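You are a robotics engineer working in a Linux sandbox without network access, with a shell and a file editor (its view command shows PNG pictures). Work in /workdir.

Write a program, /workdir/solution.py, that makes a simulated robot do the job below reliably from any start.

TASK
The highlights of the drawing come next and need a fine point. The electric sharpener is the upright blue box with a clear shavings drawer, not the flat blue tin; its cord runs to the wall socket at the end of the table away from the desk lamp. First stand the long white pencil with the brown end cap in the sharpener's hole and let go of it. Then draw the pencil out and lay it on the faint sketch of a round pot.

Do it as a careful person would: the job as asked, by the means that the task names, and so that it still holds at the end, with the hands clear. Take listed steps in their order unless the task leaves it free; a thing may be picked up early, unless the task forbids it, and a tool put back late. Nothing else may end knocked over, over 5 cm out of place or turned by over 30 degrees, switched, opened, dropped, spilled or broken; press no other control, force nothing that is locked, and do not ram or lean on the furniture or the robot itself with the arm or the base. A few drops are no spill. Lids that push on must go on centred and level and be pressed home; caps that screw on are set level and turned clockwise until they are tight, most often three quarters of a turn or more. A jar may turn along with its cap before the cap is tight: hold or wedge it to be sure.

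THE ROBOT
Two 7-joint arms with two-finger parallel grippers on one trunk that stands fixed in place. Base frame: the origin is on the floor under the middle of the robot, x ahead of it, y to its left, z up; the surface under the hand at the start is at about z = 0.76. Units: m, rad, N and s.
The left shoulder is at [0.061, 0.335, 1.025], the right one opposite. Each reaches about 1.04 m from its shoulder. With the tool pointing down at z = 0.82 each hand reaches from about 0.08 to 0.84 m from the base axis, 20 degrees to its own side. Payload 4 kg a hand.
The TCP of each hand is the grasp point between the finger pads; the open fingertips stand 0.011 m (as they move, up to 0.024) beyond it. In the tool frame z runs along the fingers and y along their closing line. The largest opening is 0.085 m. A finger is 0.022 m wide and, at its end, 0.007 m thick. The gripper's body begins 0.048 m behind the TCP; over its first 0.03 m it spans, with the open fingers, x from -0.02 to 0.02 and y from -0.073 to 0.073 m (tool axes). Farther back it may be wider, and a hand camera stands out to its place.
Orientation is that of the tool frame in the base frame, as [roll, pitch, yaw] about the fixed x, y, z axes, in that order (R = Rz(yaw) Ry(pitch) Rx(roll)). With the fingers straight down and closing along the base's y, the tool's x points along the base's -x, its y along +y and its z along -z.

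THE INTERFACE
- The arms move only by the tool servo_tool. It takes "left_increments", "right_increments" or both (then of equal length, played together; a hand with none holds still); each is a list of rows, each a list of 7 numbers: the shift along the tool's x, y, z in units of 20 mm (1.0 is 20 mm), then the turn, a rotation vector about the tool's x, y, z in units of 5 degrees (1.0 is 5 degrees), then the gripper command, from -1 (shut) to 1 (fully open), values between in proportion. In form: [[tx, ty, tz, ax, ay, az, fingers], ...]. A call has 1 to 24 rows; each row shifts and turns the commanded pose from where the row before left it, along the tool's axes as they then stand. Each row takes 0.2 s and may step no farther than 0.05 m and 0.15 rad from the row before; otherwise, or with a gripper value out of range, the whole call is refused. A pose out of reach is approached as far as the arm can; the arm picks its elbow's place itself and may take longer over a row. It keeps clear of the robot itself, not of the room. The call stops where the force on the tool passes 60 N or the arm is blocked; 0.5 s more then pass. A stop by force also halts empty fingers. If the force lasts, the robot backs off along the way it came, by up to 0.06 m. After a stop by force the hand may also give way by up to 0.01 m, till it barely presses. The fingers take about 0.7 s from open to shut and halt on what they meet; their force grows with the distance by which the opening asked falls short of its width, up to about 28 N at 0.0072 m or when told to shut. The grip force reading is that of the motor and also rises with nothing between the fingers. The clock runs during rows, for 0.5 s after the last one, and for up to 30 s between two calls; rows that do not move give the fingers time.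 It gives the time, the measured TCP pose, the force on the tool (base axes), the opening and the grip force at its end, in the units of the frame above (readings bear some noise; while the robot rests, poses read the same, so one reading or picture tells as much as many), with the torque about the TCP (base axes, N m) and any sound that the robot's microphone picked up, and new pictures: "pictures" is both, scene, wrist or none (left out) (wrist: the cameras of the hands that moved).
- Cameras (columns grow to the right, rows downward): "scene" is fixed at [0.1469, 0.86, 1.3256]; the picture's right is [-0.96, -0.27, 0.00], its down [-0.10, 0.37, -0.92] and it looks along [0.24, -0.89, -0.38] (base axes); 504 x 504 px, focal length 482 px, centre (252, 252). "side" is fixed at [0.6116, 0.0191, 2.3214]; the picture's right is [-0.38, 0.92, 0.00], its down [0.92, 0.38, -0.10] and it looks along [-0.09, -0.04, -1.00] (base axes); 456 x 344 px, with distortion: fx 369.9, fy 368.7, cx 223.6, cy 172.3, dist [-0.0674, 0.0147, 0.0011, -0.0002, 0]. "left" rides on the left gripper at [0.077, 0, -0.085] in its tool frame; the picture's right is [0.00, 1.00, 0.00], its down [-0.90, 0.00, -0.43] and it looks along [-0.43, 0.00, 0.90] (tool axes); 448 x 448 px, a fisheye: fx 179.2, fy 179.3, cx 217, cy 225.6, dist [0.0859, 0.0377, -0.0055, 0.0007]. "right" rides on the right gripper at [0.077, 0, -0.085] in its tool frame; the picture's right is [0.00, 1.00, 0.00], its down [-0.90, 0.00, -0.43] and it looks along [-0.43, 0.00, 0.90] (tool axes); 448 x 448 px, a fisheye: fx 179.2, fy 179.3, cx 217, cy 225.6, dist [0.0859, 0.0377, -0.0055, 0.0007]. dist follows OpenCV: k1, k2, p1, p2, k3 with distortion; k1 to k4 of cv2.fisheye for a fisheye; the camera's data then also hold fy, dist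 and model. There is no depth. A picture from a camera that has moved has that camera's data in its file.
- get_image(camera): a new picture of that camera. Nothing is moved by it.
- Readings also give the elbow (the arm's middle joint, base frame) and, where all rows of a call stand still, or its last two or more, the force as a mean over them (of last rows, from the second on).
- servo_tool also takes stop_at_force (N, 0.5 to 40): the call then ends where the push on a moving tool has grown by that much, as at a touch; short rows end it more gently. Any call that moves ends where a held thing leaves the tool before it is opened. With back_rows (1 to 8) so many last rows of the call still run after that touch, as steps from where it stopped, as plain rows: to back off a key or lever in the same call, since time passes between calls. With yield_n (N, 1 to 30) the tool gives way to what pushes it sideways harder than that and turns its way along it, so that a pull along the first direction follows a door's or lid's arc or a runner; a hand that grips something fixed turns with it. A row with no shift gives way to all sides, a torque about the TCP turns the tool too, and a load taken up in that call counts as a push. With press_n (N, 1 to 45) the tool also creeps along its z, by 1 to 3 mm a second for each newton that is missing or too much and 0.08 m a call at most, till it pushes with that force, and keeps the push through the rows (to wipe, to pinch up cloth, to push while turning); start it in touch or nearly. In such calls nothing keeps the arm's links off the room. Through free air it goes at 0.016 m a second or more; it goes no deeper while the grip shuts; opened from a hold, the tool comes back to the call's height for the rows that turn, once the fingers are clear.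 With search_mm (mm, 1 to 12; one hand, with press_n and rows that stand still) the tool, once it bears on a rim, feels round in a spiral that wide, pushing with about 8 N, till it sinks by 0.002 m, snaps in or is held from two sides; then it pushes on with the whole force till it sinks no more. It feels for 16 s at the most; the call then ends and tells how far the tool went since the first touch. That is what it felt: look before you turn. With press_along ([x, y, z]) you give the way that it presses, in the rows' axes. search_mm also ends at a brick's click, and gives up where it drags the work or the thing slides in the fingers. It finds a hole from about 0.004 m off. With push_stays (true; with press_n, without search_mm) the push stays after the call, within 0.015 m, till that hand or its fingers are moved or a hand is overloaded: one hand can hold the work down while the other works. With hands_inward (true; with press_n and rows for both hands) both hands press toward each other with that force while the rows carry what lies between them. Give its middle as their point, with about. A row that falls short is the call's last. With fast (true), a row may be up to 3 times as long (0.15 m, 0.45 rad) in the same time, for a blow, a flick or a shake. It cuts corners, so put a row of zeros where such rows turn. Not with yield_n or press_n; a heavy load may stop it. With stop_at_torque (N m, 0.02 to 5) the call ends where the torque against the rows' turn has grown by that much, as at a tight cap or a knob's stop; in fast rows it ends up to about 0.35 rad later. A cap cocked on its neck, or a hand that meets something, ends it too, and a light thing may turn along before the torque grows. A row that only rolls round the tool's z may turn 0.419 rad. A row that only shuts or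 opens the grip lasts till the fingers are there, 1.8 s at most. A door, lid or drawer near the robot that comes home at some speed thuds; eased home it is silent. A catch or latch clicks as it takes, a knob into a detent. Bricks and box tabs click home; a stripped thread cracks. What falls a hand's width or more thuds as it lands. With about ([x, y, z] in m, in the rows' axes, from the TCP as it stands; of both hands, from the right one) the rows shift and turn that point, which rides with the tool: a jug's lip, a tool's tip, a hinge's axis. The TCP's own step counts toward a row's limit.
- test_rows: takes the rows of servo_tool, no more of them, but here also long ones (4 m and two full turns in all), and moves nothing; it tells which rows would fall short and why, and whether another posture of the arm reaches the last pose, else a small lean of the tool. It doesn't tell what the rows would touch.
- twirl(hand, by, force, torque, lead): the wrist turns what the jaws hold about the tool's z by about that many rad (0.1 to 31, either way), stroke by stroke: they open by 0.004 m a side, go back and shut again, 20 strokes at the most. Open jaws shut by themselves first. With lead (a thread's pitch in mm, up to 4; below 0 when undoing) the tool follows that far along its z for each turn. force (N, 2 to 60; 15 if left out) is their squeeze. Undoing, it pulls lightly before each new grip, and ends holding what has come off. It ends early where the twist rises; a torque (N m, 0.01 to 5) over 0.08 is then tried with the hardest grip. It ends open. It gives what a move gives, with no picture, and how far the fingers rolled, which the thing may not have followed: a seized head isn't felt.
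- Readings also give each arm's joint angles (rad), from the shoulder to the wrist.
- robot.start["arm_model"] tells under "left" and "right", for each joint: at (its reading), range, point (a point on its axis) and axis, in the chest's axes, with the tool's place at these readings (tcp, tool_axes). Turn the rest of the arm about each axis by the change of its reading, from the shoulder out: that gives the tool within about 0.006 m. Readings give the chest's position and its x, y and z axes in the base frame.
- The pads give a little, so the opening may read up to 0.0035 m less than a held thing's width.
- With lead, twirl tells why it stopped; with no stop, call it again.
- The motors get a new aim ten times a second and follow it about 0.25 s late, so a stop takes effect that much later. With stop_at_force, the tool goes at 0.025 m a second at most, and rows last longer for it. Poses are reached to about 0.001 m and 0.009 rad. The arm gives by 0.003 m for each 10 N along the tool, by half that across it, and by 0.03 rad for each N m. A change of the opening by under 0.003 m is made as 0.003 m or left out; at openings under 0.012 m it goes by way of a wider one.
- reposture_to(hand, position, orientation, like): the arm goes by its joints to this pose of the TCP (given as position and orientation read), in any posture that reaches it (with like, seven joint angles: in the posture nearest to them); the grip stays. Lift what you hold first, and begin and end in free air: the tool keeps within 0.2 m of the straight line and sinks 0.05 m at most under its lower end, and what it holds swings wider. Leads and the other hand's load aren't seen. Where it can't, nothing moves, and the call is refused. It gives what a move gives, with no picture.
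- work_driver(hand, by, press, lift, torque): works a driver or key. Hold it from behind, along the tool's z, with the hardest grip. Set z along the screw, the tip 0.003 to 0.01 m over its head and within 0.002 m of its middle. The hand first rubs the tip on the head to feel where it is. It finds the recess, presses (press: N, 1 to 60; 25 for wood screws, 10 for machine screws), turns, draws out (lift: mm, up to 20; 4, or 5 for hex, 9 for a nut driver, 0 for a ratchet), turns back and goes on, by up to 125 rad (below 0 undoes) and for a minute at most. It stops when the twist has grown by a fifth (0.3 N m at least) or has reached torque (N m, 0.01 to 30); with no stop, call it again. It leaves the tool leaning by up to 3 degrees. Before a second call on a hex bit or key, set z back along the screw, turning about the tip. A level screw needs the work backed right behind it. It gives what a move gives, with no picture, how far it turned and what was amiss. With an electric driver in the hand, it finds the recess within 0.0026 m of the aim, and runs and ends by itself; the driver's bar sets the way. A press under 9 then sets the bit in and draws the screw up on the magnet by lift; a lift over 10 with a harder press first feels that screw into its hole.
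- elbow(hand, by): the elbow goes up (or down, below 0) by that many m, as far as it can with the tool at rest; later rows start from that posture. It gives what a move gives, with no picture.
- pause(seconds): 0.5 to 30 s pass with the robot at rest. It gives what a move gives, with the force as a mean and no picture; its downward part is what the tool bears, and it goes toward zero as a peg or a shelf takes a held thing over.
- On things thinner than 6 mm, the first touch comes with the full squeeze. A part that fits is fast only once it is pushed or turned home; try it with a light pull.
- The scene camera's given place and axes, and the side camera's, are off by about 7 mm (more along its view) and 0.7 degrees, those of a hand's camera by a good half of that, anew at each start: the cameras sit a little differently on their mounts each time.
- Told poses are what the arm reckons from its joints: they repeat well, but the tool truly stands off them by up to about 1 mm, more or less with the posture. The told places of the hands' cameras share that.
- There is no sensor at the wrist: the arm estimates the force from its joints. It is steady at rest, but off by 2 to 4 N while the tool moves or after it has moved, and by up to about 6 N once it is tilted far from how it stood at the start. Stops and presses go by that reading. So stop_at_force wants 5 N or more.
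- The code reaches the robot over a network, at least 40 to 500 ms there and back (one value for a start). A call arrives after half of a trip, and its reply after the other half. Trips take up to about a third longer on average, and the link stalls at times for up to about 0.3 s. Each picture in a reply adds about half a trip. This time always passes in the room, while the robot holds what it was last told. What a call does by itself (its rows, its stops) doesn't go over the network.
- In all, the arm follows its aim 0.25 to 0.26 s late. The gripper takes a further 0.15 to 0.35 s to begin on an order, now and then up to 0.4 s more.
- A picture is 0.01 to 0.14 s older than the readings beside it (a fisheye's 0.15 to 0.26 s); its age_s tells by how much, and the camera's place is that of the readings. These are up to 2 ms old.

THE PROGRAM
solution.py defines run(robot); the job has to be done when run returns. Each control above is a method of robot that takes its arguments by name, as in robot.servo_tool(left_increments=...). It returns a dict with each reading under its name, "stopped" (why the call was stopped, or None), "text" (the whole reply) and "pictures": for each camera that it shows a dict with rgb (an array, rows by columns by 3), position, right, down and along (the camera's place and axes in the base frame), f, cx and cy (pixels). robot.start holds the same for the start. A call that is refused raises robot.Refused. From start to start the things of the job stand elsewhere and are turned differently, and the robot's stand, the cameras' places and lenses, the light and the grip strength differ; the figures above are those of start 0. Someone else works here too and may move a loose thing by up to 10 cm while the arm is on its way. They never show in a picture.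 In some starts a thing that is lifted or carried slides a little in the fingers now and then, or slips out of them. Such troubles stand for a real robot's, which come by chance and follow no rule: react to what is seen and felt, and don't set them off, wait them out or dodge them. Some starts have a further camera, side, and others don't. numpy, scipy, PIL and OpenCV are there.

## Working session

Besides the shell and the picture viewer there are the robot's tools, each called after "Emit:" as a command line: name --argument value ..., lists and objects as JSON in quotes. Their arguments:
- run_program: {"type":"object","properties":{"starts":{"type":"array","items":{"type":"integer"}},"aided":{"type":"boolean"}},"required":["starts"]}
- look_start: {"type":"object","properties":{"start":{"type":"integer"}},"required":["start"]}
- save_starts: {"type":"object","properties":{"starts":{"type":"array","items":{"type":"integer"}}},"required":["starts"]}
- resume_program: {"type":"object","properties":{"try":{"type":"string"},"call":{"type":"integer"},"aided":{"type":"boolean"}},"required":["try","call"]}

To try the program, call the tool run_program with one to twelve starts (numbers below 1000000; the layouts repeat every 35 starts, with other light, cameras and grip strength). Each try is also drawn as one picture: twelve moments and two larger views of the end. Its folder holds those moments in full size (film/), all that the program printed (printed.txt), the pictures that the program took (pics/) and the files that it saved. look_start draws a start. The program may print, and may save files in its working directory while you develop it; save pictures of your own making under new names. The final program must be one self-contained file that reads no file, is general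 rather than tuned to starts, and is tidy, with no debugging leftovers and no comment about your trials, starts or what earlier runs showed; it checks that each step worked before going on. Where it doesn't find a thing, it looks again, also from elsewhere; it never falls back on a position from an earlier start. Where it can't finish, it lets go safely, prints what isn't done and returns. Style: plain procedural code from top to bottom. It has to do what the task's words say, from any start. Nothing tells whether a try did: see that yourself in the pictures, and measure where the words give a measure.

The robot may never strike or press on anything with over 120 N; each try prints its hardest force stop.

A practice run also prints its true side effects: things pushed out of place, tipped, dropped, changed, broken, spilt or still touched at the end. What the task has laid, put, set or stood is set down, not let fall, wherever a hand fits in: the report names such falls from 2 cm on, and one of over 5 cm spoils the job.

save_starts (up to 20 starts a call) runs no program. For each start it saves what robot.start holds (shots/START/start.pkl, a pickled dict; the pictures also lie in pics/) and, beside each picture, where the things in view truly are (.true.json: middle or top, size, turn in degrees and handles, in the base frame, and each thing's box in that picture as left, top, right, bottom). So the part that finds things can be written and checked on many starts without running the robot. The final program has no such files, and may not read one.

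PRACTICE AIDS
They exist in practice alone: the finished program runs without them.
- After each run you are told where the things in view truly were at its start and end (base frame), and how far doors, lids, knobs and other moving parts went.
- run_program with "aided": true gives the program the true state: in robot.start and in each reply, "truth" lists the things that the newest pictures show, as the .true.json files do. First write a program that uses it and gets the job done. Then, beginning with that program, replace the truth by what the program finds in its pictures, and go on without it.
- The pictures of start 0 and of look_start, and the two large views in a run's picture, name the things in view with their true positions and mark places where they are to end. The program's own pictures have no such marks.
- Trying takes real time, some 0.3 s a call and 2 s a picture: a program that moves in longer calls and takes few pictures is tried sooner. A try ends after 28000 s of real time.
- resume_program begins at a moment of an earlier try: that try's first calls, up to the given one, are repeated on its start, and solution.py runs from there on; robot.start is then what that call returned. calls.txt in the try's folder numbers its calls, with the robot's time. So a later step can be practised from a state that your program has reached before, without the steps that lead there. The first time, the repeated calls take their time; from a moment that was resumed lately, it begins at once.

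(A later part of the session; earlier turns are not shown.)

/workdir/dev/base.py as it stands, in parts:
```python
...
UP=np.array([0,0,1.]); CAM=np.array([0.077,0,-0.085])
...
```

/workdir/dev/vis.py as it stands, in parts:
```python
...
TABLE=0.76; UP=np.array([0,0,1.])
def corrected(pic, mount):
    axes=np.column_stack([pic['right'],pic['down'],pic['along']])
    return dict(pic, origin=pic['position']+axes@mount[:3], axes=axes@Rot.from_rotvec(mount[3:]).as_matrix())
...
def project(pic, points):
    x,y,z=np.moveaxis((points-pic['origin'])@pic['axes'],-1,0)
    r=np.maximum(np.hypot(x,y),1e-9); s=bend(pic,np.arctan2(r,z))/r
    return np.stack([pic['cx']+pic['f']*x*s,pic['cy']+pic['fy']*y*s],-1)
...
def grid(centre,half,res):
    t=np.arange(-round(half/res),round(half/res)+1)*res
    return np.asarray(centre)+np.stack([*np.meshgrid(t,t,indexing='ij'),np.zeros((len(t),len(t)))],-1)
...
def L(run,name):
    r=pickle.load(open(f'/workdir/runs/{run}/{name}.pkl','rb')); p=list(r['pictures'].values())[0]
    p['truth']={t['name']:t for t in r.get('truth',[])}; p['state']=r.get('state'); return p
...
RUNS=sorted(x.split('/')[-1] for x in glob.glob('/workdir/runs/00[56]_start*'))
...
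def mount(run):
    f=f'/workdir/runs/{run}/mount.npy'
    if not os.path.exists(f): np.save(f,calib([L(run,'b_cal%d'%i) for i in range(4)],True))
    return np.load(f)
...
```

View /workdir/view/m.png

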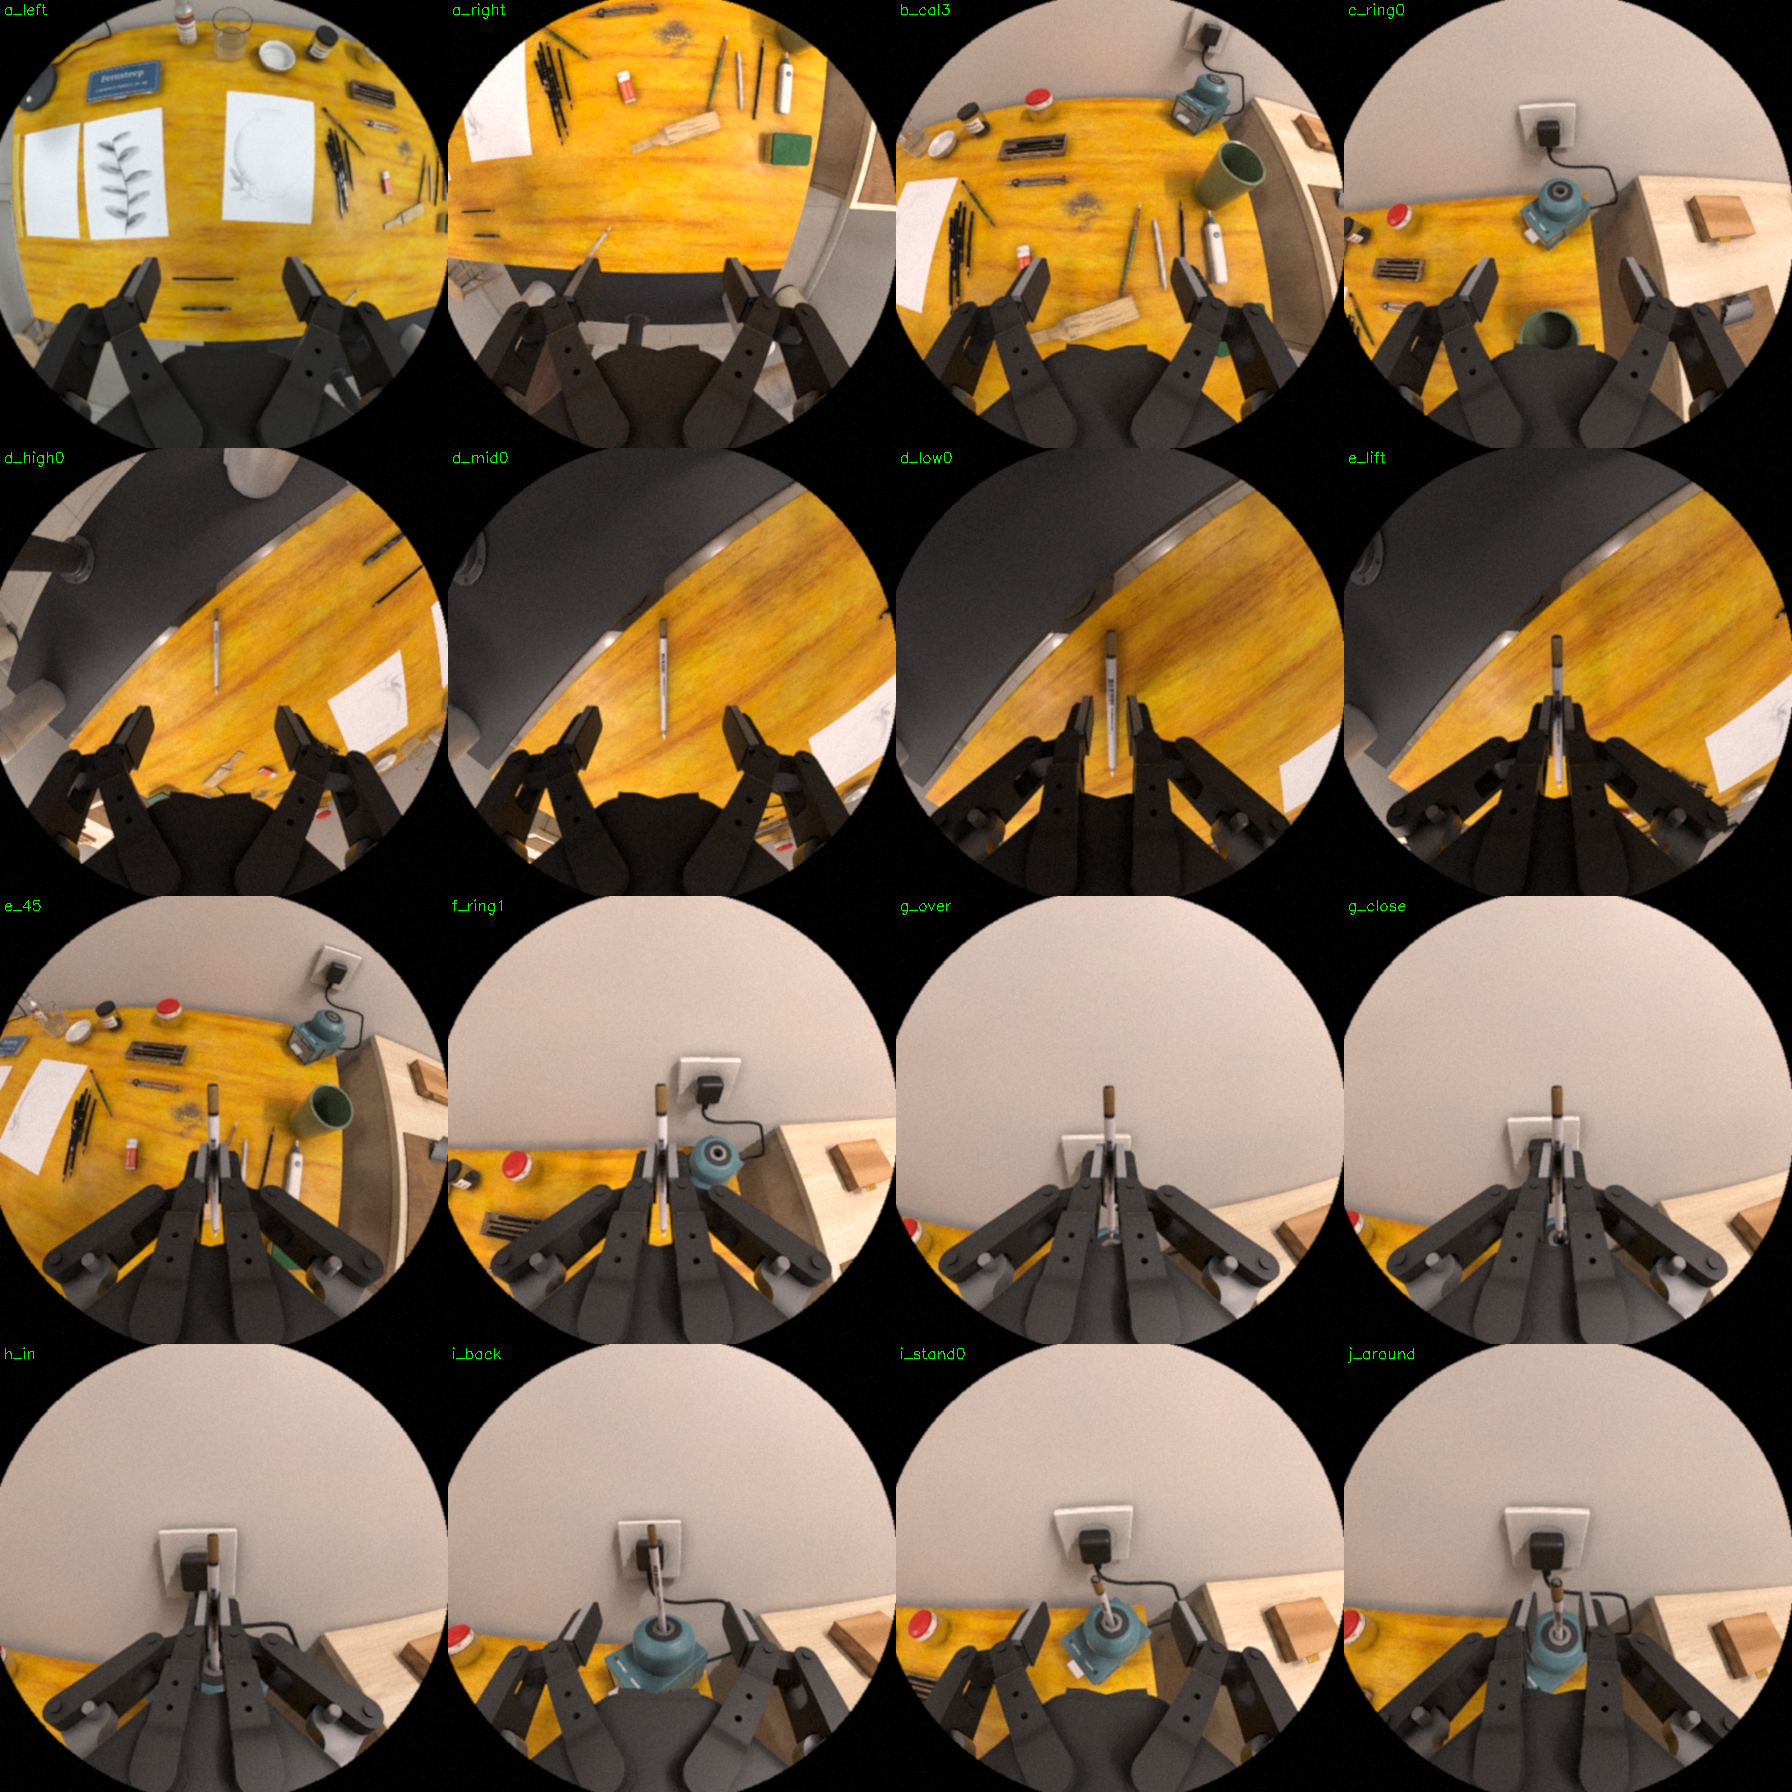

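```bash
cd /workdir/dev && cat > see.py <<'EOF'
from vis import *
from scipy.optimize import minimize
LENGTH, RADIUS = 0.162, 0.0036
def unit(v): return v/np.linalg.norm(v,axis=-1,keepdims=True)
def level(a): return np.stack([np.cos(a),np.sin(a),0*a],-1)
def colours(pic, points):
    px=project(pic,points).astype(np.float32).reshape(-1,points.shape[-2],2)
    img=pic['rgb'].astype(np.float32)
    out=[cv2.remap(img,part,None,cv2.INTER_LINEAR) for part in np.array_split(px,len(px)//30000+1)]
    return np.concatenate(out).reshape(points.shape)
# distance from the cap's end, how much of the strip the pencil covers, colour relative to its white
PAINT=np.array([[-0.012,0,1,1,1],[-0.002,0,.6,.5,.35],[0.002,1,.6,.5,.35],[0.015,1,.6,.5,.35],[0.0185,1,.35,.33,.3],[0.022,1,1,1,1],[0.035,1,1,1,1],[0.04,1,.8,.8,.8],[0.06,1,.8,.8,.8],[0.09,1,1,1,1],[0.142,1,1,1,1],[0.146,.8,.7,.6,.5],[0.153,.4,.9,.9,.9],[0.162,0,1,1,1],[0.175,0,1,1,1]])
def likeness(pic, caps, axes, stations):
    paint=np.stack([np.interp(stations,PAINT[:,0],c) for c in PAINT.T[1:]],-1)
    line=caps[...,None,:]+stations[:,None]*axes[...,None,:]
    across=unit(np.cross(axes,caps-pic['origin']))[...,None,:]
    left,a,b,right=(colours(pic,line+k*across) for k in (-0.007,-0.0015,0.0015,0.007))
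    mid,ground=(a+b)/2,(left+right)/2
    white=np.maximum(mid[...,paint.min(-1)==1,0].mean(-1),0.75*ground[...,0].mean(-1))
    due=paint[:,:1]*(white[...,None,None]*paint[:,1:]-ground)
    seen=mid-ground
    noise=seen**2+(a-b)**2+0.1*(left-right)**2+60
    r=(seen*due).sum(-2)/np.sqrt(noise.sum(-2)*(due**2).sum(-2)+1)
    return r[...,::2].min(-1)
def lying(pic, centre, half, dbg=False):
    z=TABLE+RADIUS
    pts=grid([*centre[:2],z],half,0.002)
    top=colours(pic,pts)
    disc=cv2.getStructuringElement(cv2.MORPH_ELLIPSE,(9,9))
    dark=cv2.morphologyEx(top[...,0],cv2.MORPH_BLACKHAT,disc)
    near=cv2.dilate(top[...,2],disc,iterations=2)-top[...,2]
    hint=np.minimum(np.minimum(dark,near),top[...,0]-top[...,2])
    hint*=(hint==cv2.dilate(hint,np.ones((2,2))))
    seeds=pts.reshape(-1,3)[np.argsort(-hint.ravel())[:300]]
    yaws=np.arange(0,2*np.pi,0.04)
    axes=np.broadcast_to(level(yaws),(len(seeds),len(yaws),3))
    caps=seeds[:,None]-0.01*axes
    score=likeness(pic,caps,axes,np.arange(-0.008,0.17,0.006))
    fine=np.arange(-0.012,0.175,0.002)
    res=[]
    for i in np.argsort(-score.max(1))[:12]:
        j=score[i].argmax(); x=np.r_[caps[i,j,:2]+LENGTH/2*axes[i,j,:2],yaws[j]]
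        for step in (0.002,0.002,0.001,0.0005):
            tries=x+np.mgrid[-2:3,-2:3,-2:3].reshape(3,-1).T*[step,step,6*step]
            u=level(tries[:,2]); c=np.c_[tries[:,:2],np.full(len(u),z)]
            s=likeness(pic,c-LENGTH/2*u,u,fine); x=tries[s.argmax()]
        res.append((s.max(),*x))
    return np.array(sorted(res,reverse=True))
EOF
cat > t4.py <<'EOF'
from see import *
import time,sys
def wrap(a): return (a+np.pi)%(2*np.pi)-np.pi
for n in sys.argv[1:]:
  for run in RUNS:
    m=mount(run) if 'left' not in n else np.zeros(6)
    p=corrected(L(run,n),m); t=L(run,'d_low0' if n[0]<'k' else 'm_end')['truth']['white charcoal pencil']
    c=np.array(t['centre']); t0=time.time()
    r=lying(p,p['origin'],0.4); dt=time.time()-t0
    d=np.hypot(r[:,1]-c[0],r[:,2]-c[1]); good=(d<0.012)&(abs(wrap(r[:,3]-np.radians(t['yaw'])))<0.2)
    u=level(np.radians(t['yaw'])); v=np.cross(UP,u)
    g=r[good][0] if good.any() else None; b=r[~good][0] if (~good).any() else None
    print(n,run,'true',None if g is None else (round(g[0],2),'along %.1f across %.1f yaw %.1f'%((g[1:3]-c[:2])@u[:2]*1000,(g[1:3]-c[:2])@v[:2]*1000,np.degrees(wrap(g[3]-np.radians(t['yaw']))))),'false',b,'%.1fs'%dt)
EOF
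python3 t4.py a_right d_mid0 m_end m_left b_cal0 | sed 's/np.float64//'
```

```text
a_right 005_start1 true ((0.77), 'along -4.1 across -2.6 yaw -0.8') false [ 0.7   0.69 -0.2   6.06] 2.9s
a_right 005_start19 true ((0.78), 'along 0.5 across -1.4 yaw -0.3') false [ 0.65  0.77 -0.07  1.58] 2.5s
a_right 005_start4 true ((0.85), 'along -2.7 across 0.8 yaw 1.4') false [0.73 0.73 0.   0.85] 2.5s
a_right 006_start10 true ((0.76), 'along -3.1 across -0.2 yaw -0.7') false [0.71 0.72 0.05 0.85] 2.6s
a_right 006_start11 true ((0.81), 'along -2.7 across -0.0 yaw -1.1') false [ 0.65  0.34 -0.23  2.85] 2.8s
a_right 006_start14 true ((0.87), 'along -1.6 across -1.7 yaw -0.4') false [ 0.66  0.7  -0.25  6.06] 2.6s
a_right 006_start3 true ((0.8), 'along -0.0 across -0.3 yaw 1.5') false [0.73 0.7  0.25 5.12] 2.2s
a_right 006_start5 true None false [ 0.69  0.65 -0.2   6.06] 2.3s
a_right 006_start7 true ((0.79), 'along -1.7 across 0.1 yaw -0.2') false [ 0.64  0.77 -0.07  1.61] 3.0s
a_right 006_start8 true ((0.84), 'along -5.2 across 1.5 yaw -0.3') false [ 0.66  0.65 -0.2   6.06] 2.7s
a_right 006_start9 true ((0.78), 'along -1.8 across 0.2 yaw -0.2') false [ 0.67  0.7  -0.26  6.05] 1.9s
d_mid0 005_start1 true ((0.68), 'along -0.5 across -2.4 yaw -1.7') false [0.73 0.61 0.24 5.66] 1.8s
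d_mid0 005_start19 true ((0.73), 'along 0.9 across 0.1 yaw 0.6') false [ 0.67  0.11 -0.06  2.83] 2.4s
d_mid0 005_start4 true ((0.79), 'along -0.4 across -1.0 yaw 0.4') false [0.77 0.74 0.14 1.43] 1.7s
d_mid0 006_start10 true ((0.7), 'along -0.7 across -0.2 yaw -1.7') false [0.73 0.61 0.18 0.57] 2.1s
d_mid0 006_start11 true ((0.77), 'along -0.3 across 1.0 yaw -0.6') false [ 0.77  0.65 -0.25  5.75] 2.2s
d_mid0 006_start14 true ((0.81), 'along 0.4 across -0.7 yaw -1.1') false [ 0.73  0.72 -0.26  6.06] 2.2s
d_mid0 006_start3 true ((0.73), 'along 1.6 across 0.3 yaw 1.6') false [ 0.71  0.72 -0.    0.83] 2.0s
d_mid0 006_start5 true ((0.73), 'along 1.7 across -1.1 yaw -0.9') false [0.75 0.53 0.02 2.38] 2.0s
d_mid0 006_start7 true ((0.73), 'along -0.0 across -0.4 yaw -1.2') false [ 0.67  0.46 -0.05  3.41] 2.1s
d_mid0 006_start8 true ((0.79), 'along 1.5 across 1.7 yaw 0.1') false [0.72 0.68 0.11 0.22] 1.6s
d_mid0 006_start9 true ((0.8), 'along -0.6 across 1.8 yaw 0.5') false [ 0.66  0.57 -0.2   5.08] 2.0s
m_end 005_start1 true ((0.85), 'along 0.3 across 4.2 yaw 0.6') false [ 0.84  0.91 -0.    4.63] 2.4s
m_end 005_start19 true ((0.86), 'along 0.9 across 1.6 yaw -0.0') false [0.56 0.75 0.06 0.84] 2.7s
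m_end 005_start4 true ((0.87), 'along 1.4 across 2.2 yaw 1.1') false [ 0.63  0.69 -0.1   2.6 ] 2.3s
m_end 006_start10 true ((0.86), 'along 0.1 across 0.6 yaw -0.8') false [ 0.87  0.86 -0.06  4.72] 2.4s
m_end 006_start11 true ((0.86), 'along 2.5 across 1.5 yaw -0.6') false [ 0.67  0.87 -0.21  5.65] 2.6s
m_end 006_start14 true ((0.89), 'along 1.8 across 0.5 yaw 1.0') false [ 0.72  0.76 -0.06  2.69] 2.7s
m_end 006_start3 true ((0.85), 'along 0.3 across 2.9 yaw 1.8') false [ 0.67  0.84 -0.19  5.71] 2.3s
m_end 006_start5 true ((0.88), 'along 1.3 across 1.0 yaw 0.8') false [0.66 0.71 0.   2.72] 2.1s
m_end 006_start7 true ((0.88), 'along -0.8 across 4.0 yaw 1.2') false [ 0.71  0.95 -0.18  5.74] 2.3s
m_end 006_start8 true ((0.86), 'along 1.5 across -0.9 yaw -0.2') false [ 0.85  0.86 -0.01  4.71] 2.1s
m_end 006_start9 true ((0.87), 'along 1.1 across 1.6 yaw 1.2') false [ 0.71  0.89 -0.14  5.7 ] 2.5s
m_left 005_start1 true ((0.7), 'along -3.3 across 7.3 yaw 2.0') false [0.64 0.22 0.44 1.67] 2.2s
m_left 005_start19 true None false [0.81 0.64 0.26 0.51] 2.3s
m_left 005_start4 true ((0.74), 'along -0.2 across 2.7 yaw 2.0') false [0.72 0.65 0.83 5.12] 2.1s
m_left 006_start10 true ((0.78), 'along -3.6 across 2.9 yaw 1.5') false [0.72 0.67 0.78 1.92] 2.7s
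m_left 006_start11 true None false [0.75 0.71 0.17 0.05] 3.0s
m_left 006_start14 true ((0.67), 'along 2.7 across 4.7 yaw -1.0') false [0.72 0.66 0.78 1.93] 2.7s
m_left 006_start3 true ((0.73), 'along 2.7 across 11.4 yaw 1.0') false [0.69 0.68 0.73 1.86] 2.0s
m_left 006_start5 true ((0.8), 'along -1.1 across -1.1 yaw 0.7') false [0.72 0.68 0.25 1.26] 1.8s
m_left 006_start7 true ((0.78), 'along 3.1 across 10.7 yaw 2.2') false [0.72 0.67 0.78 1.92] 2.3s
m_left 006_start8 true ((0.8), 'along -2.5 across 5.4 yaw 0.8') false [0.77 0.68 0.26 1.28] 2.8s
m_left 006_start9 true ((0.7), 'along -4.5 across 7.1 yaw -1.7') false [0.68 0.67 0.78 1.92] 2.2s
b_cal0 005_start1 true ((0.72), 'along -4.5 across 0.1 yaw 1.3') false [ 0.74  0.7  -0.2   6.05] 2.0s
b_cal0 005_start19 true ((0.58), 'along -1.0 across -0.0 yaw 1.0') false [ 0.66  0.63 -0.34  6.18] 2.2s
b_cal0 005_start4 true ((0.77), 'along -1.7 across 2.1 yaw 2.4') false None 2.3s
b_cal0 006_start10 true None false [ 0.66  0.63 -0.34  6.18] 2.4s
b_cal0 006_start11 true ((0.81), 'along -4.8 across -0.1 yaw -1.5') false [ 0.67  0.34 -0.22  2.84] 2.2s
b_cal0 006_start14 true ((0.8), 'along -2.0 across -0.5 yaw 0.5') false [0.73 0.6  0.18 5.56] 2.6s
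b_cal0 006_start3 true ((0.72), 'along 1.2 across -1.4 yaw 0.9') false [ 0.74  0.63 -0.39  3.06] 2.3s
b_cal0 006_start5 true ((0.66), 'along -5.2 across 2.5 yaw 1.7') false [ 0.77  0.64 -0.2   6.06] 1.9s
b_cal0 006_start7 true ((0.77), 'along -3.2 across 1.1 yaw 0.3') false [ 0.67  0.64 -0.25  6.06] 2.7s
b_cal0 006_start8 true ((0.8), 'along -8.9 across -0.4 yaw -1.2') false [ 0.72  0.64 -0.2   6.06] 2.8s
b_cal0 006_start9 true ((0.78), 'along -0.7 across 2.5 yaw 1.4') false [ 0.71  0.69 -0.25  6.05] 3.0s
```

```bash
cd /workdir/dev && cat > t5.py <<'EOF'
from see import *
import time,sys
def wrap(a): return (a+np.pi)%(2*np.pi)-np.pi
def strip(p,x):
    u=level(np.array(x[2])); v=np.cross(UP,u); c=np.array([x[0],x[1],0.7636])
    b,a=np.meshgrid(np.arange(-0.016,0.016,0.0007),np.arange(-0.105,0.105,0.0007),indexing='ij')
    im=colours(p,c+a[...,None]*u+b[...,None]*v).clip(0,255).astype(np.uint8)[...,::-1].copy(); im[0]=0; im[:,0]=0
    return im
rows=[]
for run in RUNS:
  row=[]
  for n in ['a_right','d_mid0','m_end']:
    m=mount(run) if 'left' not in n else np.zeros(6)
    p=corrected(L(run,n),m); t=L(run,'d_low0' if n[0]<'k' else 'm_end')['truth']['white charcoal pencil']
    c=np.array(t['centre'])
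    r=lying(p,p['origin'],0.4)
    d=np.hypot(r[:,1]-c[0],r[:,2]-c[1]); good=(d<0.012)&(abs(wrap(r[:,3]-np.radians(t['yaw'])))<0.2)
    row+=[strip(p,[c[0],c[1],np.radians(t['yaw'])]),strip(p,r[~good][0][1:])]
  rows.append(np.hstack(row))
cv2.imwrite('/workdir/view/z.png',np.vstack(rows))
EOF
python3 t5.py
```

```text
(no output)
```

View /workdir/view/z.png

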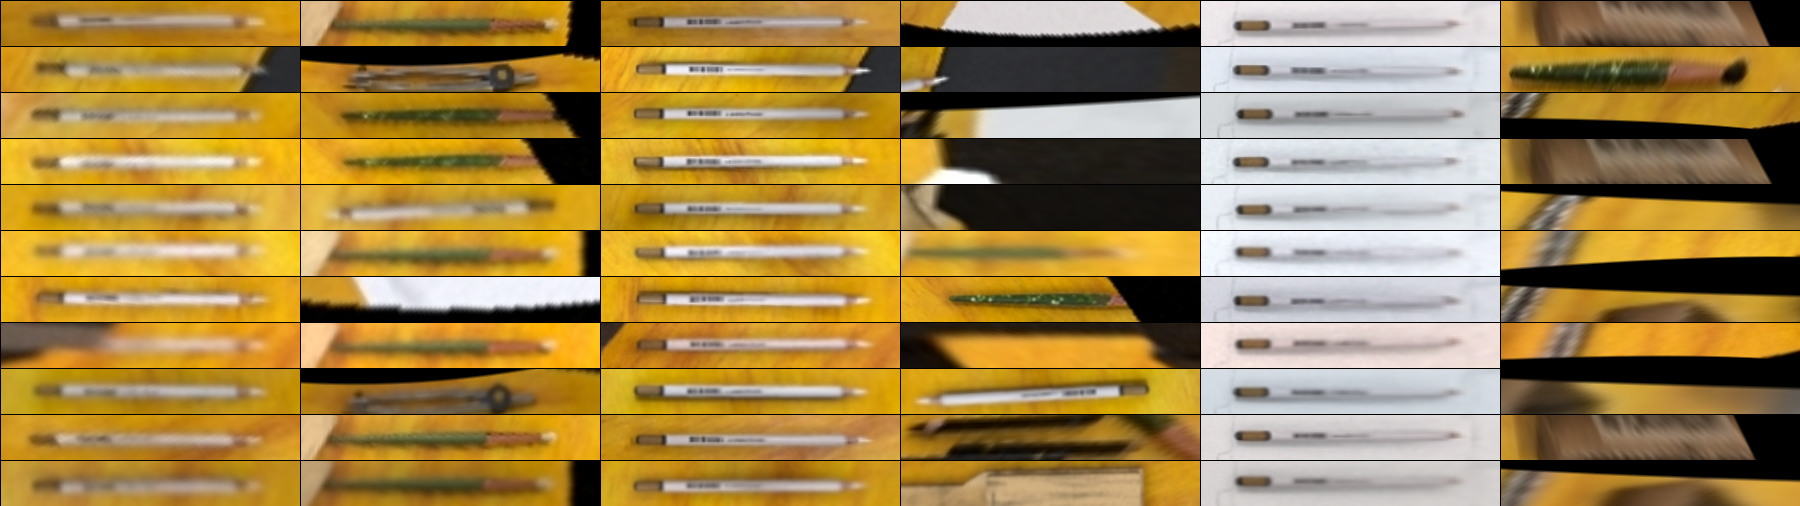

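```bash
cd /workdir/dev && cat > see.py <<'EOF'
from vis import *
from scipy.optimize import minimize
LENGTH, RADIUS = 0.162, 0.0036
def unit(v): return v/np.linalg.norm(v,axis=-1,keepdims=True)
def level(a): return np.stack([np.cos(a),np.sin(a),0*a],-1)
def colours(pic, points):
    px=project(pic,points).astype(np.float32).reshape(-1,points.shape[-2],2)
    img=pic['rgb'].astype(np.float32)
    out=[cv2.remap(img,part,None,cv2.INTER_LINEAR) for part in np.array_split(px,len(px)//30000+1)]
    return np.concatenate(out).reshape(points.shape)
ZONES=np.array([[-0.010,-0.001],[0.001,0.019],[0.022,0.034],[0.065,0.09],[0.09,0.115],[0.115,0.14]])
def marks(pic,caps,axes,count):
    s=np.linspace(*ZONES.T,2*count+1)[1::2].T.ravel()
    line=caps[...,None,:]+s[:,None]*axes[...,None,:]
    across=unit(np.cross(axes,caps-pic['origin']))[...,None,:]
    left,a,b,right=(colours(pic,line+k*across).reshape(*caps.shape[:-1],len(ZONES),count,3).mean(-2) for k in (-0.0075,-0.0018,0.0018,0.0075))
    light=np.maximum(left,right)[...,0].mean(-1)+10
    mid=(a+b)/2
    ridge=(abs(2*mid-left-right)-abs(left-right)).max(-1)/2
    return np.stack([
        np.minimum(a,b)[...,2:,2].min(-1)-0.35*light,
        np.minimum(mid[...,2,0],np.minimum(left,right)[...,1,0])-np.maximum(a,b)[...,1,0],
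        mid[...,1,0]-mid[...,1,2],
        abs(mid[...,0,:]-mid[...,1,:]).max(-1),
        ridge[...,3:].min(-1)],-1)/light[...,None]
def likeness(pic,caps,axes,count):
    return marks(pic,caps,axes,count).clip(0.001).prod(-1)**0.2
def lying(pic, centre, half, dbg=False):
    z=TABLE+RADIUS
    pts=grid([*centre[:2],z],half,0.002)
    top=colours(pic,pts)
    disc=cv2.getStructuringElement(cv2.MORPH_ELLIPSE,(9,9))
    dark=cv2.morphologyEx(top[...,0],cv2.MORPH_BLACKHAT,disc)
    near=cv2.dilate(top[...,2],disc,iterations=2)-top[...,2]
    hint=np.minimum(np.minimum(dark,near),top[...,0]-top[...,2])
    hint*=(hint==cv2.dilate(hint,np.ones((2,2))))
    seeds=pts.reshape(-1,3)[np.argsort(-hint.ravel())[:400]]
    yaws=np.arange(0,2*np.pi,0.04)
    axes=np.broadcast_to(level(yaws),(len(seeds),len(yaws),3))
    caps=seeds[:,None]-0.01*axes
    score=likeness(pic,caps,axes,2)
    res=[]
    for i in np.argsort(-score.max(1))[:12]:
        j=score[i].argmax(); x=np.r_[caps[i,j,:2]+LENGTH/2*axes[i,j,:2],yaws[j]]
        for step in (0.002,0.002,0.001,0.0005):
            tries=x+np.mgrid[-2:3,-2:3,-2:3].reshape(3,-1).T*[step,step,6*step]
            u=level(tries[:,2]); c=np.c_[tries[:,:2],np.full(len(u),z)]
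            s=likeness(pic,c-LENGTH/2*u,u,8); x=tries[s.argmax()]
        res.append((s.max(),*x,*marks(pic,c-LENGTH/2*u,u,8)[s.argmax()]))
    return np.array(sorted(res,reverse=True))
EOF
cat > t4.py <<'EOF'
from see import *
import time,sys
def wrap(a): return (a+np.pi)%(2*np.pi)-np.pi
for n in sys.argv[1:]:
  for run in RUNS:
    m=mount(run) if 'left' not in n else np.zeros(6)
    p=corrected(L(run,n),m); t=L(run,'d_low0' if n[0]<'k' else 'm_end')['truth']['white charcoal pencil']
    c=np.array(t['centre']); t0=time.time()
    r=lying(p,p['origin'],0.4); dt=time.time()-t0
    d=np.hypot(r[:,1]-c[0],r[:,2]-c[1]); good=(d<0.015)&(abs(wrap(r[:,3]-np.radians(t['yaw'])))<0.2)
    u=level(np.radians(t['yaw'])); v=np.cross(UP,u)
    g=r[good][0] if good.any() else None; b=r[~good][0] if (~good).any() else None
    print(n,run[9:],None if g is None else '%.2f %s al %.1f ac %.1f yaw %.1f'%(g[0],g[4:],(g[1:3]-c[:2])@u[:2]*1000,(g[1:3]-c[:2])@v[:2]*1000,np.degrees(wrap(g[3]-np.radians(t['yaw'])))),'F',b)
print(dt)
EOF
python3 t4.py a_right d_mid0 m_end m_left b_cal0 | sed 's/np.float64//'
```

```text
a_right 1 0.34 [0.29 0.22 0.46 0.29 0.49] al -3.2 ac -1.4 yaw -0.7 F [0.15 0.35 0.11 1.6  0.14 0.02 0.41 0.22 0.37]
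a_right 19 0.33 [0.23 0.27 0.4  0.4  0.42] al 1.1 ac 0.7 yaw 1.4 F None
a_right 4 0.32 [0.28 0.23 0.32 0.41 0.37] al -1.7 ac 0.6 yaw 0.6 F [ 0.15  0.7   0.04  3.38 -0.2   0.4   0.96  1.21  0.14]
a_right 10 0.42 [0.42 0.3  0.44 0.39 0.58] al -2.6 ac 0.6 yaw -0.6 F [ 0.25  0.34 -0.06  3.54  0.36  0.03  0.48  0.4   0.51]
a_right 11 0.33 [0.25 0.24 0.48 0.38 0.38] al -2.3 ac 0.5 yaw -0.4 F [ 0.14  0.34 -0.23  2.85  0.09  0.03  0.32  0.22  0.26]
a_right 14 0.35 [0.38 0.24 0.48 0.28 0.42] al -1.3 ac -2.0 yaw -0.4 F [ 0.23  0.37 -0.13  3.93  0.31  0.06  0.42  0.24  0.34]
a_right 3 0.40 [0.44 0.25 0.38 0.39 0.64] al -0.2 ac 0.0 yaw 1.0 F None
a_right 5 None F [ 0.17  0.63 -0.35  3.28  0.29  0.12  0.47  0.18  0.05]
a_right 7 0.41 [0.4  0.26 0.47 0.35 0.63] al -1.8 ac -0.1 yaw 0.0 F [ 0.13  0.53 -0.4   4.24  0.1   0.17  0.51  0.34  0.01]
a_right 8 0.36 [0.26 0.29 0.48 0.38 0.45] al -5.0 ac 1.9 yaw -0.1 F [0.19 0.32 0.11 1.93 0.2  0.04 0.47 0.21 0.35]
a_right 9 0.30 [0.24 0.19 0.39 0.37 0.35] al -1.8 ac 2.2 yaw 0.3 F [ 0.15  0.41 -0.25  5.96  0.15  0.04  0.38  0.15  0.22]
d_mid0 1 0.38 [0.47 0.3  0.33 0.38 0.45] al -2.4 ac -0.7 yaw -0.3 F [0.19 0.35 0.1  1.56 0.31 0.02 0.29 0.21 0.47]
d_mid0 19 0.42 [0.46 0.3  0.34 0.42 0.7 ] al 0.2 ac 0.3 yaw 1.3 F [ 0.14  0.25 -0.13  5.78  0.61 -0.31  0.18  0.51  0.8 ]
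d_mid0 4 0.42 [0.43 0.29 0.34 0.44 0.68] al -1.1 ac -1.2 yaw 0.1 F [ 0.13  0.51 -0.19  1.73  0.09  0.18  0.4   0.12  0.05]
d_mid0 10 0.37 [0.32 0.24 0.3  0.43 0.72] al -1.4 ac -0.3 yaw -1.8 F [ 0.19  0.65 -0.42  6.02  0.09  0.13  0.26  0.36  0.22]
d_mid0 11 0.37 [0.53 0.15 0.3  0.4  0.74] al -0.7 ac 0.5 yaw -0.2 F [ 0.16  0.35 -0.23  2.85  0.13  0.02  0.37  0.2   0.46]
d_mid0 14 0.43 [0.48 0.31 0.33 0.42 0.71] al 0.1 ac -1.1 yaw -0.5 F [ 0.13  0.37 -0.12  3.93  0.41 -0.08  0.46  0.29  0.59]
d_mid0 3 0.38 [0.37 0.23 0.3  0.39 0.82] al 0.3 ac 0.3 yaw 1.4 F [ 0.2   0.68  0.01  3.34 -0.33  0.24  0.82  1.26  1.38]
d_mid0 5 0.37 [0.36 0.3  0.38 0.3  0.58] al -0.2 ac -0.6 yaw -0.9 F [0.15 0.15 0.02 2.67 0.06 0.26 0.59 0.69 0.01]
d_mid0 7 0.40 [0.35 0.26 0.3  0.47 0.76] al -1.0 ac -0.2 yaw -0.9 F [ 0.14  0.48 -0.04  3.36  0.38 -0.05  0.54  0.39  0.73]
d_mid0 8 0.41 [0.5  0.29 0.35 0.41 0.52] al -0.6 ac 2.0 yaw 0.1 F [0.24 0.32 0.1  1.93 0.38 0.06 0.29 0.21 0.54]
d_mid0 9 0.39 [0.38 0.24 0.37 0.41 0.65] al -1.7 ac 2.0 yaw 0.2 F [ 0.13  0.57 -0.21  5.08  0.19  0.11  0.48  0.15  0.02]
m_end 1 0.29 [0.37 0.28 0.21 0.62 0.15] al 1.6 ac 2.4 yaw 0.6 F [0.28 0.91 0.   4.71 0.1  0.14 0.55 0.63 0.35]
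m_end 19 0.29 [0.43 0.3  0.18 0.68 0.14] al 0.8 ac 2.2 yaw 1.4 F [ 0.28  0.86 -0.05  4.71  0.11  0.11  0.55  0.67  0.4 ]
m_end 4 0.30 [0.39 0.29 0.2  0.67 0.15] al 3.4 ac 0.7 yaw 1.2 F [0.26 0.65 0.28 3.5  0.49 0.14 0.4  0.63 0.07]
m_end 10 0.28 [0.39 0.3  0.19 0.64 0.12] al 1.1 ac 1.7 yaw 1.2 F [ 0.31  0.86 -0.05  4.73  0.12  0.18  0.53  0.7   0.38]
m_end 11 0.29 [0.44 0.3  0.18 0.66 0.13] al 2.7 ac 2.0 yaw 0.4 F [ 0.27  0.91 -0.1   4.7   0.1   0.13  0.51  0.64  0.32]
m_end 14 0.27 [0.46 0.28 0.17 0.6  0.11] al 2.5 ac 0.7 yaw 1.3 F [ 0.24  0.91 -0.05  4.76  0.11  0.11  0.49  0.56  0.25]
m_end 3 0.30 [0.42 0.3  0.18 0.7  0.14] al 0.5 ac 2.8 yaw 1.5 F [ 0.3   0.86 -0.1   4.73  0.13  0.15  0.53  0.67  0.34]
m_end 5 0.26 [0.27 0.26 0.21 0.56 0.14] al 1.9 ac 0.0 yaw 0.4 F [0.23 0.86 0.   4.72 0.07 0.12 0.53 0.6  0.27]
m_end 7 0.28 [0.38 0.3  0.16 0.65 0.16] al 1.0 ac 2.5 yaw 1.2 F [ 0.26  0.86 -0.05  4.72  0.12  0.11  0.52  0.59  0.28]
m_end 8 0.28 [0.37 0.3  0.21 0.58 0.13] al 2.7 ac 0.2 yaw 0.8 F [0.28 0.86 0.   4.71 0.1  0.13 0.57 0.65 0.4 ]
m_end 9 0.27 [0.37 0.28 0.19 0.55 0.13] al 2.9 ac 0.2 yaw 1.0 F [ 0.23  0.91 -0.05  4.73  0.06  0.14  0.5   0.57  0.24]
m_left 1 None F [0.14 0.61 0.24 2.33 0.52 0.11 0.59 0.81 0.  ]
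m_left 19 0.08 [ 0.27  0.25  0.07  0.63 -0.13] al -5.5 ac 7.8 yaw -0.5 F [0.13 0.58 0.3  1.65 0.54 0.14 0.05 0.48 0.02]
m_left 4 None F [0.22 0.5  0.97 1.62 0.15 0.06 0.78 0.99 0.07]
m_left 10 None F [0.33 0.7  0.64 4.97 0.55 0.07 0.66 0.91 0.18]
m_left 11 None F [0.13 0.16 0.91 2.15 0.26 0.05 0.22 0.22 0.05]
m_left 14 None F [0.21 0.63 0.64 4.52 0.29 0.02 0.72 0.77 0.1 ]
m_left 3 None F [0.16 0.52 0.96 1.55 0.11 0.05 0.72 0.92 0.03]
m_left 5 0.13 [0.31 0.12 0.04 0.51 0.06] al -3.4 ac -0.9 yaw 1.4 F [0.14 0.64 0.38 3.54 0.41 0.02 0.68 0.36 0.02]
m_left 7 None F [0.31 0.7  0.64 4.98 0.52 0.06 0.66 0.87 0.16]
m_left 8 0.26 [0.29 0.29 0.09 0.71 0.24] al -1.8 ac 4.5 yaw 1.4 F [0.19 0.58 0.68 4.51 0.18 0.02 0.73 0.55 0.19]
m_left 9 None F [0.12 0.17 0.92 2.15 0.15 0.06 0.28 0.2  0.05]
b_cal0 1 0.31 [0.2  0.23 0.39 0.34 0.51] al -4.6 ac -3.3 yaw -1.0 F [ 0.16  0.56 -0.38  3.75  0.13  0.22  0.7   0.42  0.01]
b_cal0 19 None F [ 0.15  0.63 -0.4   3.1   0.08  0.04  0.6   0.29  0.14]
b_cal0 4 0.31 [0.24 0.2  0.34 0.42 0.44] al -2.0 ac 1.7 yaw 0.8 F [ 0.11  0.41 -0.24  5.29  0.22 -0.03  0.48  0.34  0.4 ]
b_cal0 10 None F [ 0.14  0.62 -0.4   3.33  0.15  0.16  0.31  0.18  0.03]
b_cal0 11 0.36 [0.29 0.25 0.46 0.38 0.48] al -4.5 ac 0.5 yaw -0.4 F [ 0.16  0.68 -0.45  3.11  0.09  0.03  0.57  0.28  0.24]
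b_cal0 14 0.35 [0.38 0.22 0.45 0.29 0.51] al -2.0 ac -0.5 yaw 0.8 F [ 0.23  0.37 -0.13  3.91  0.32  0.05  0.37  0.26  0.43]
b_cal0 3 0.40 [0.47 0.27 0.36 0.37 0.62] al 1.3 ac 0.3 yaw 0.4 F [ 0.22  0.52 -0.07  6.18  0.34  0.01  0.47  0.42  0.55]
b_cal0 5 0.22 [0.23 0.15 0.47 0.09 0.39] al -2.9 ac -0.2 yaw -0.7 F [ 0.16  0.62 -0.35  3.3   0.23  0.17  0.35  0.15  0.05]
b_cal0 7 0.42 [0.42 0.3  0.46 0.38 0.6 ] al -2.9 ac 0.1 yaw 0.3 F [ 0.19  0.46 -0.05  3.33  0.19  0.04  0.3   0.16  0.55]
b_cal0 8 0.33 [0.23 0.24 0.42 0.35 0.47] al -7.9 ac 0.8 yaw -0.2 F [ 0.17  0.62 -0.35  3.29  0.25  0.18  0.3   0.16  0.06]
b_cal0 9 0.34 [0.26 0.25 0.41 0.38 0.45] al -1.0 ac 2.2 yaw 1.0 F None
2.0367279052734375
```

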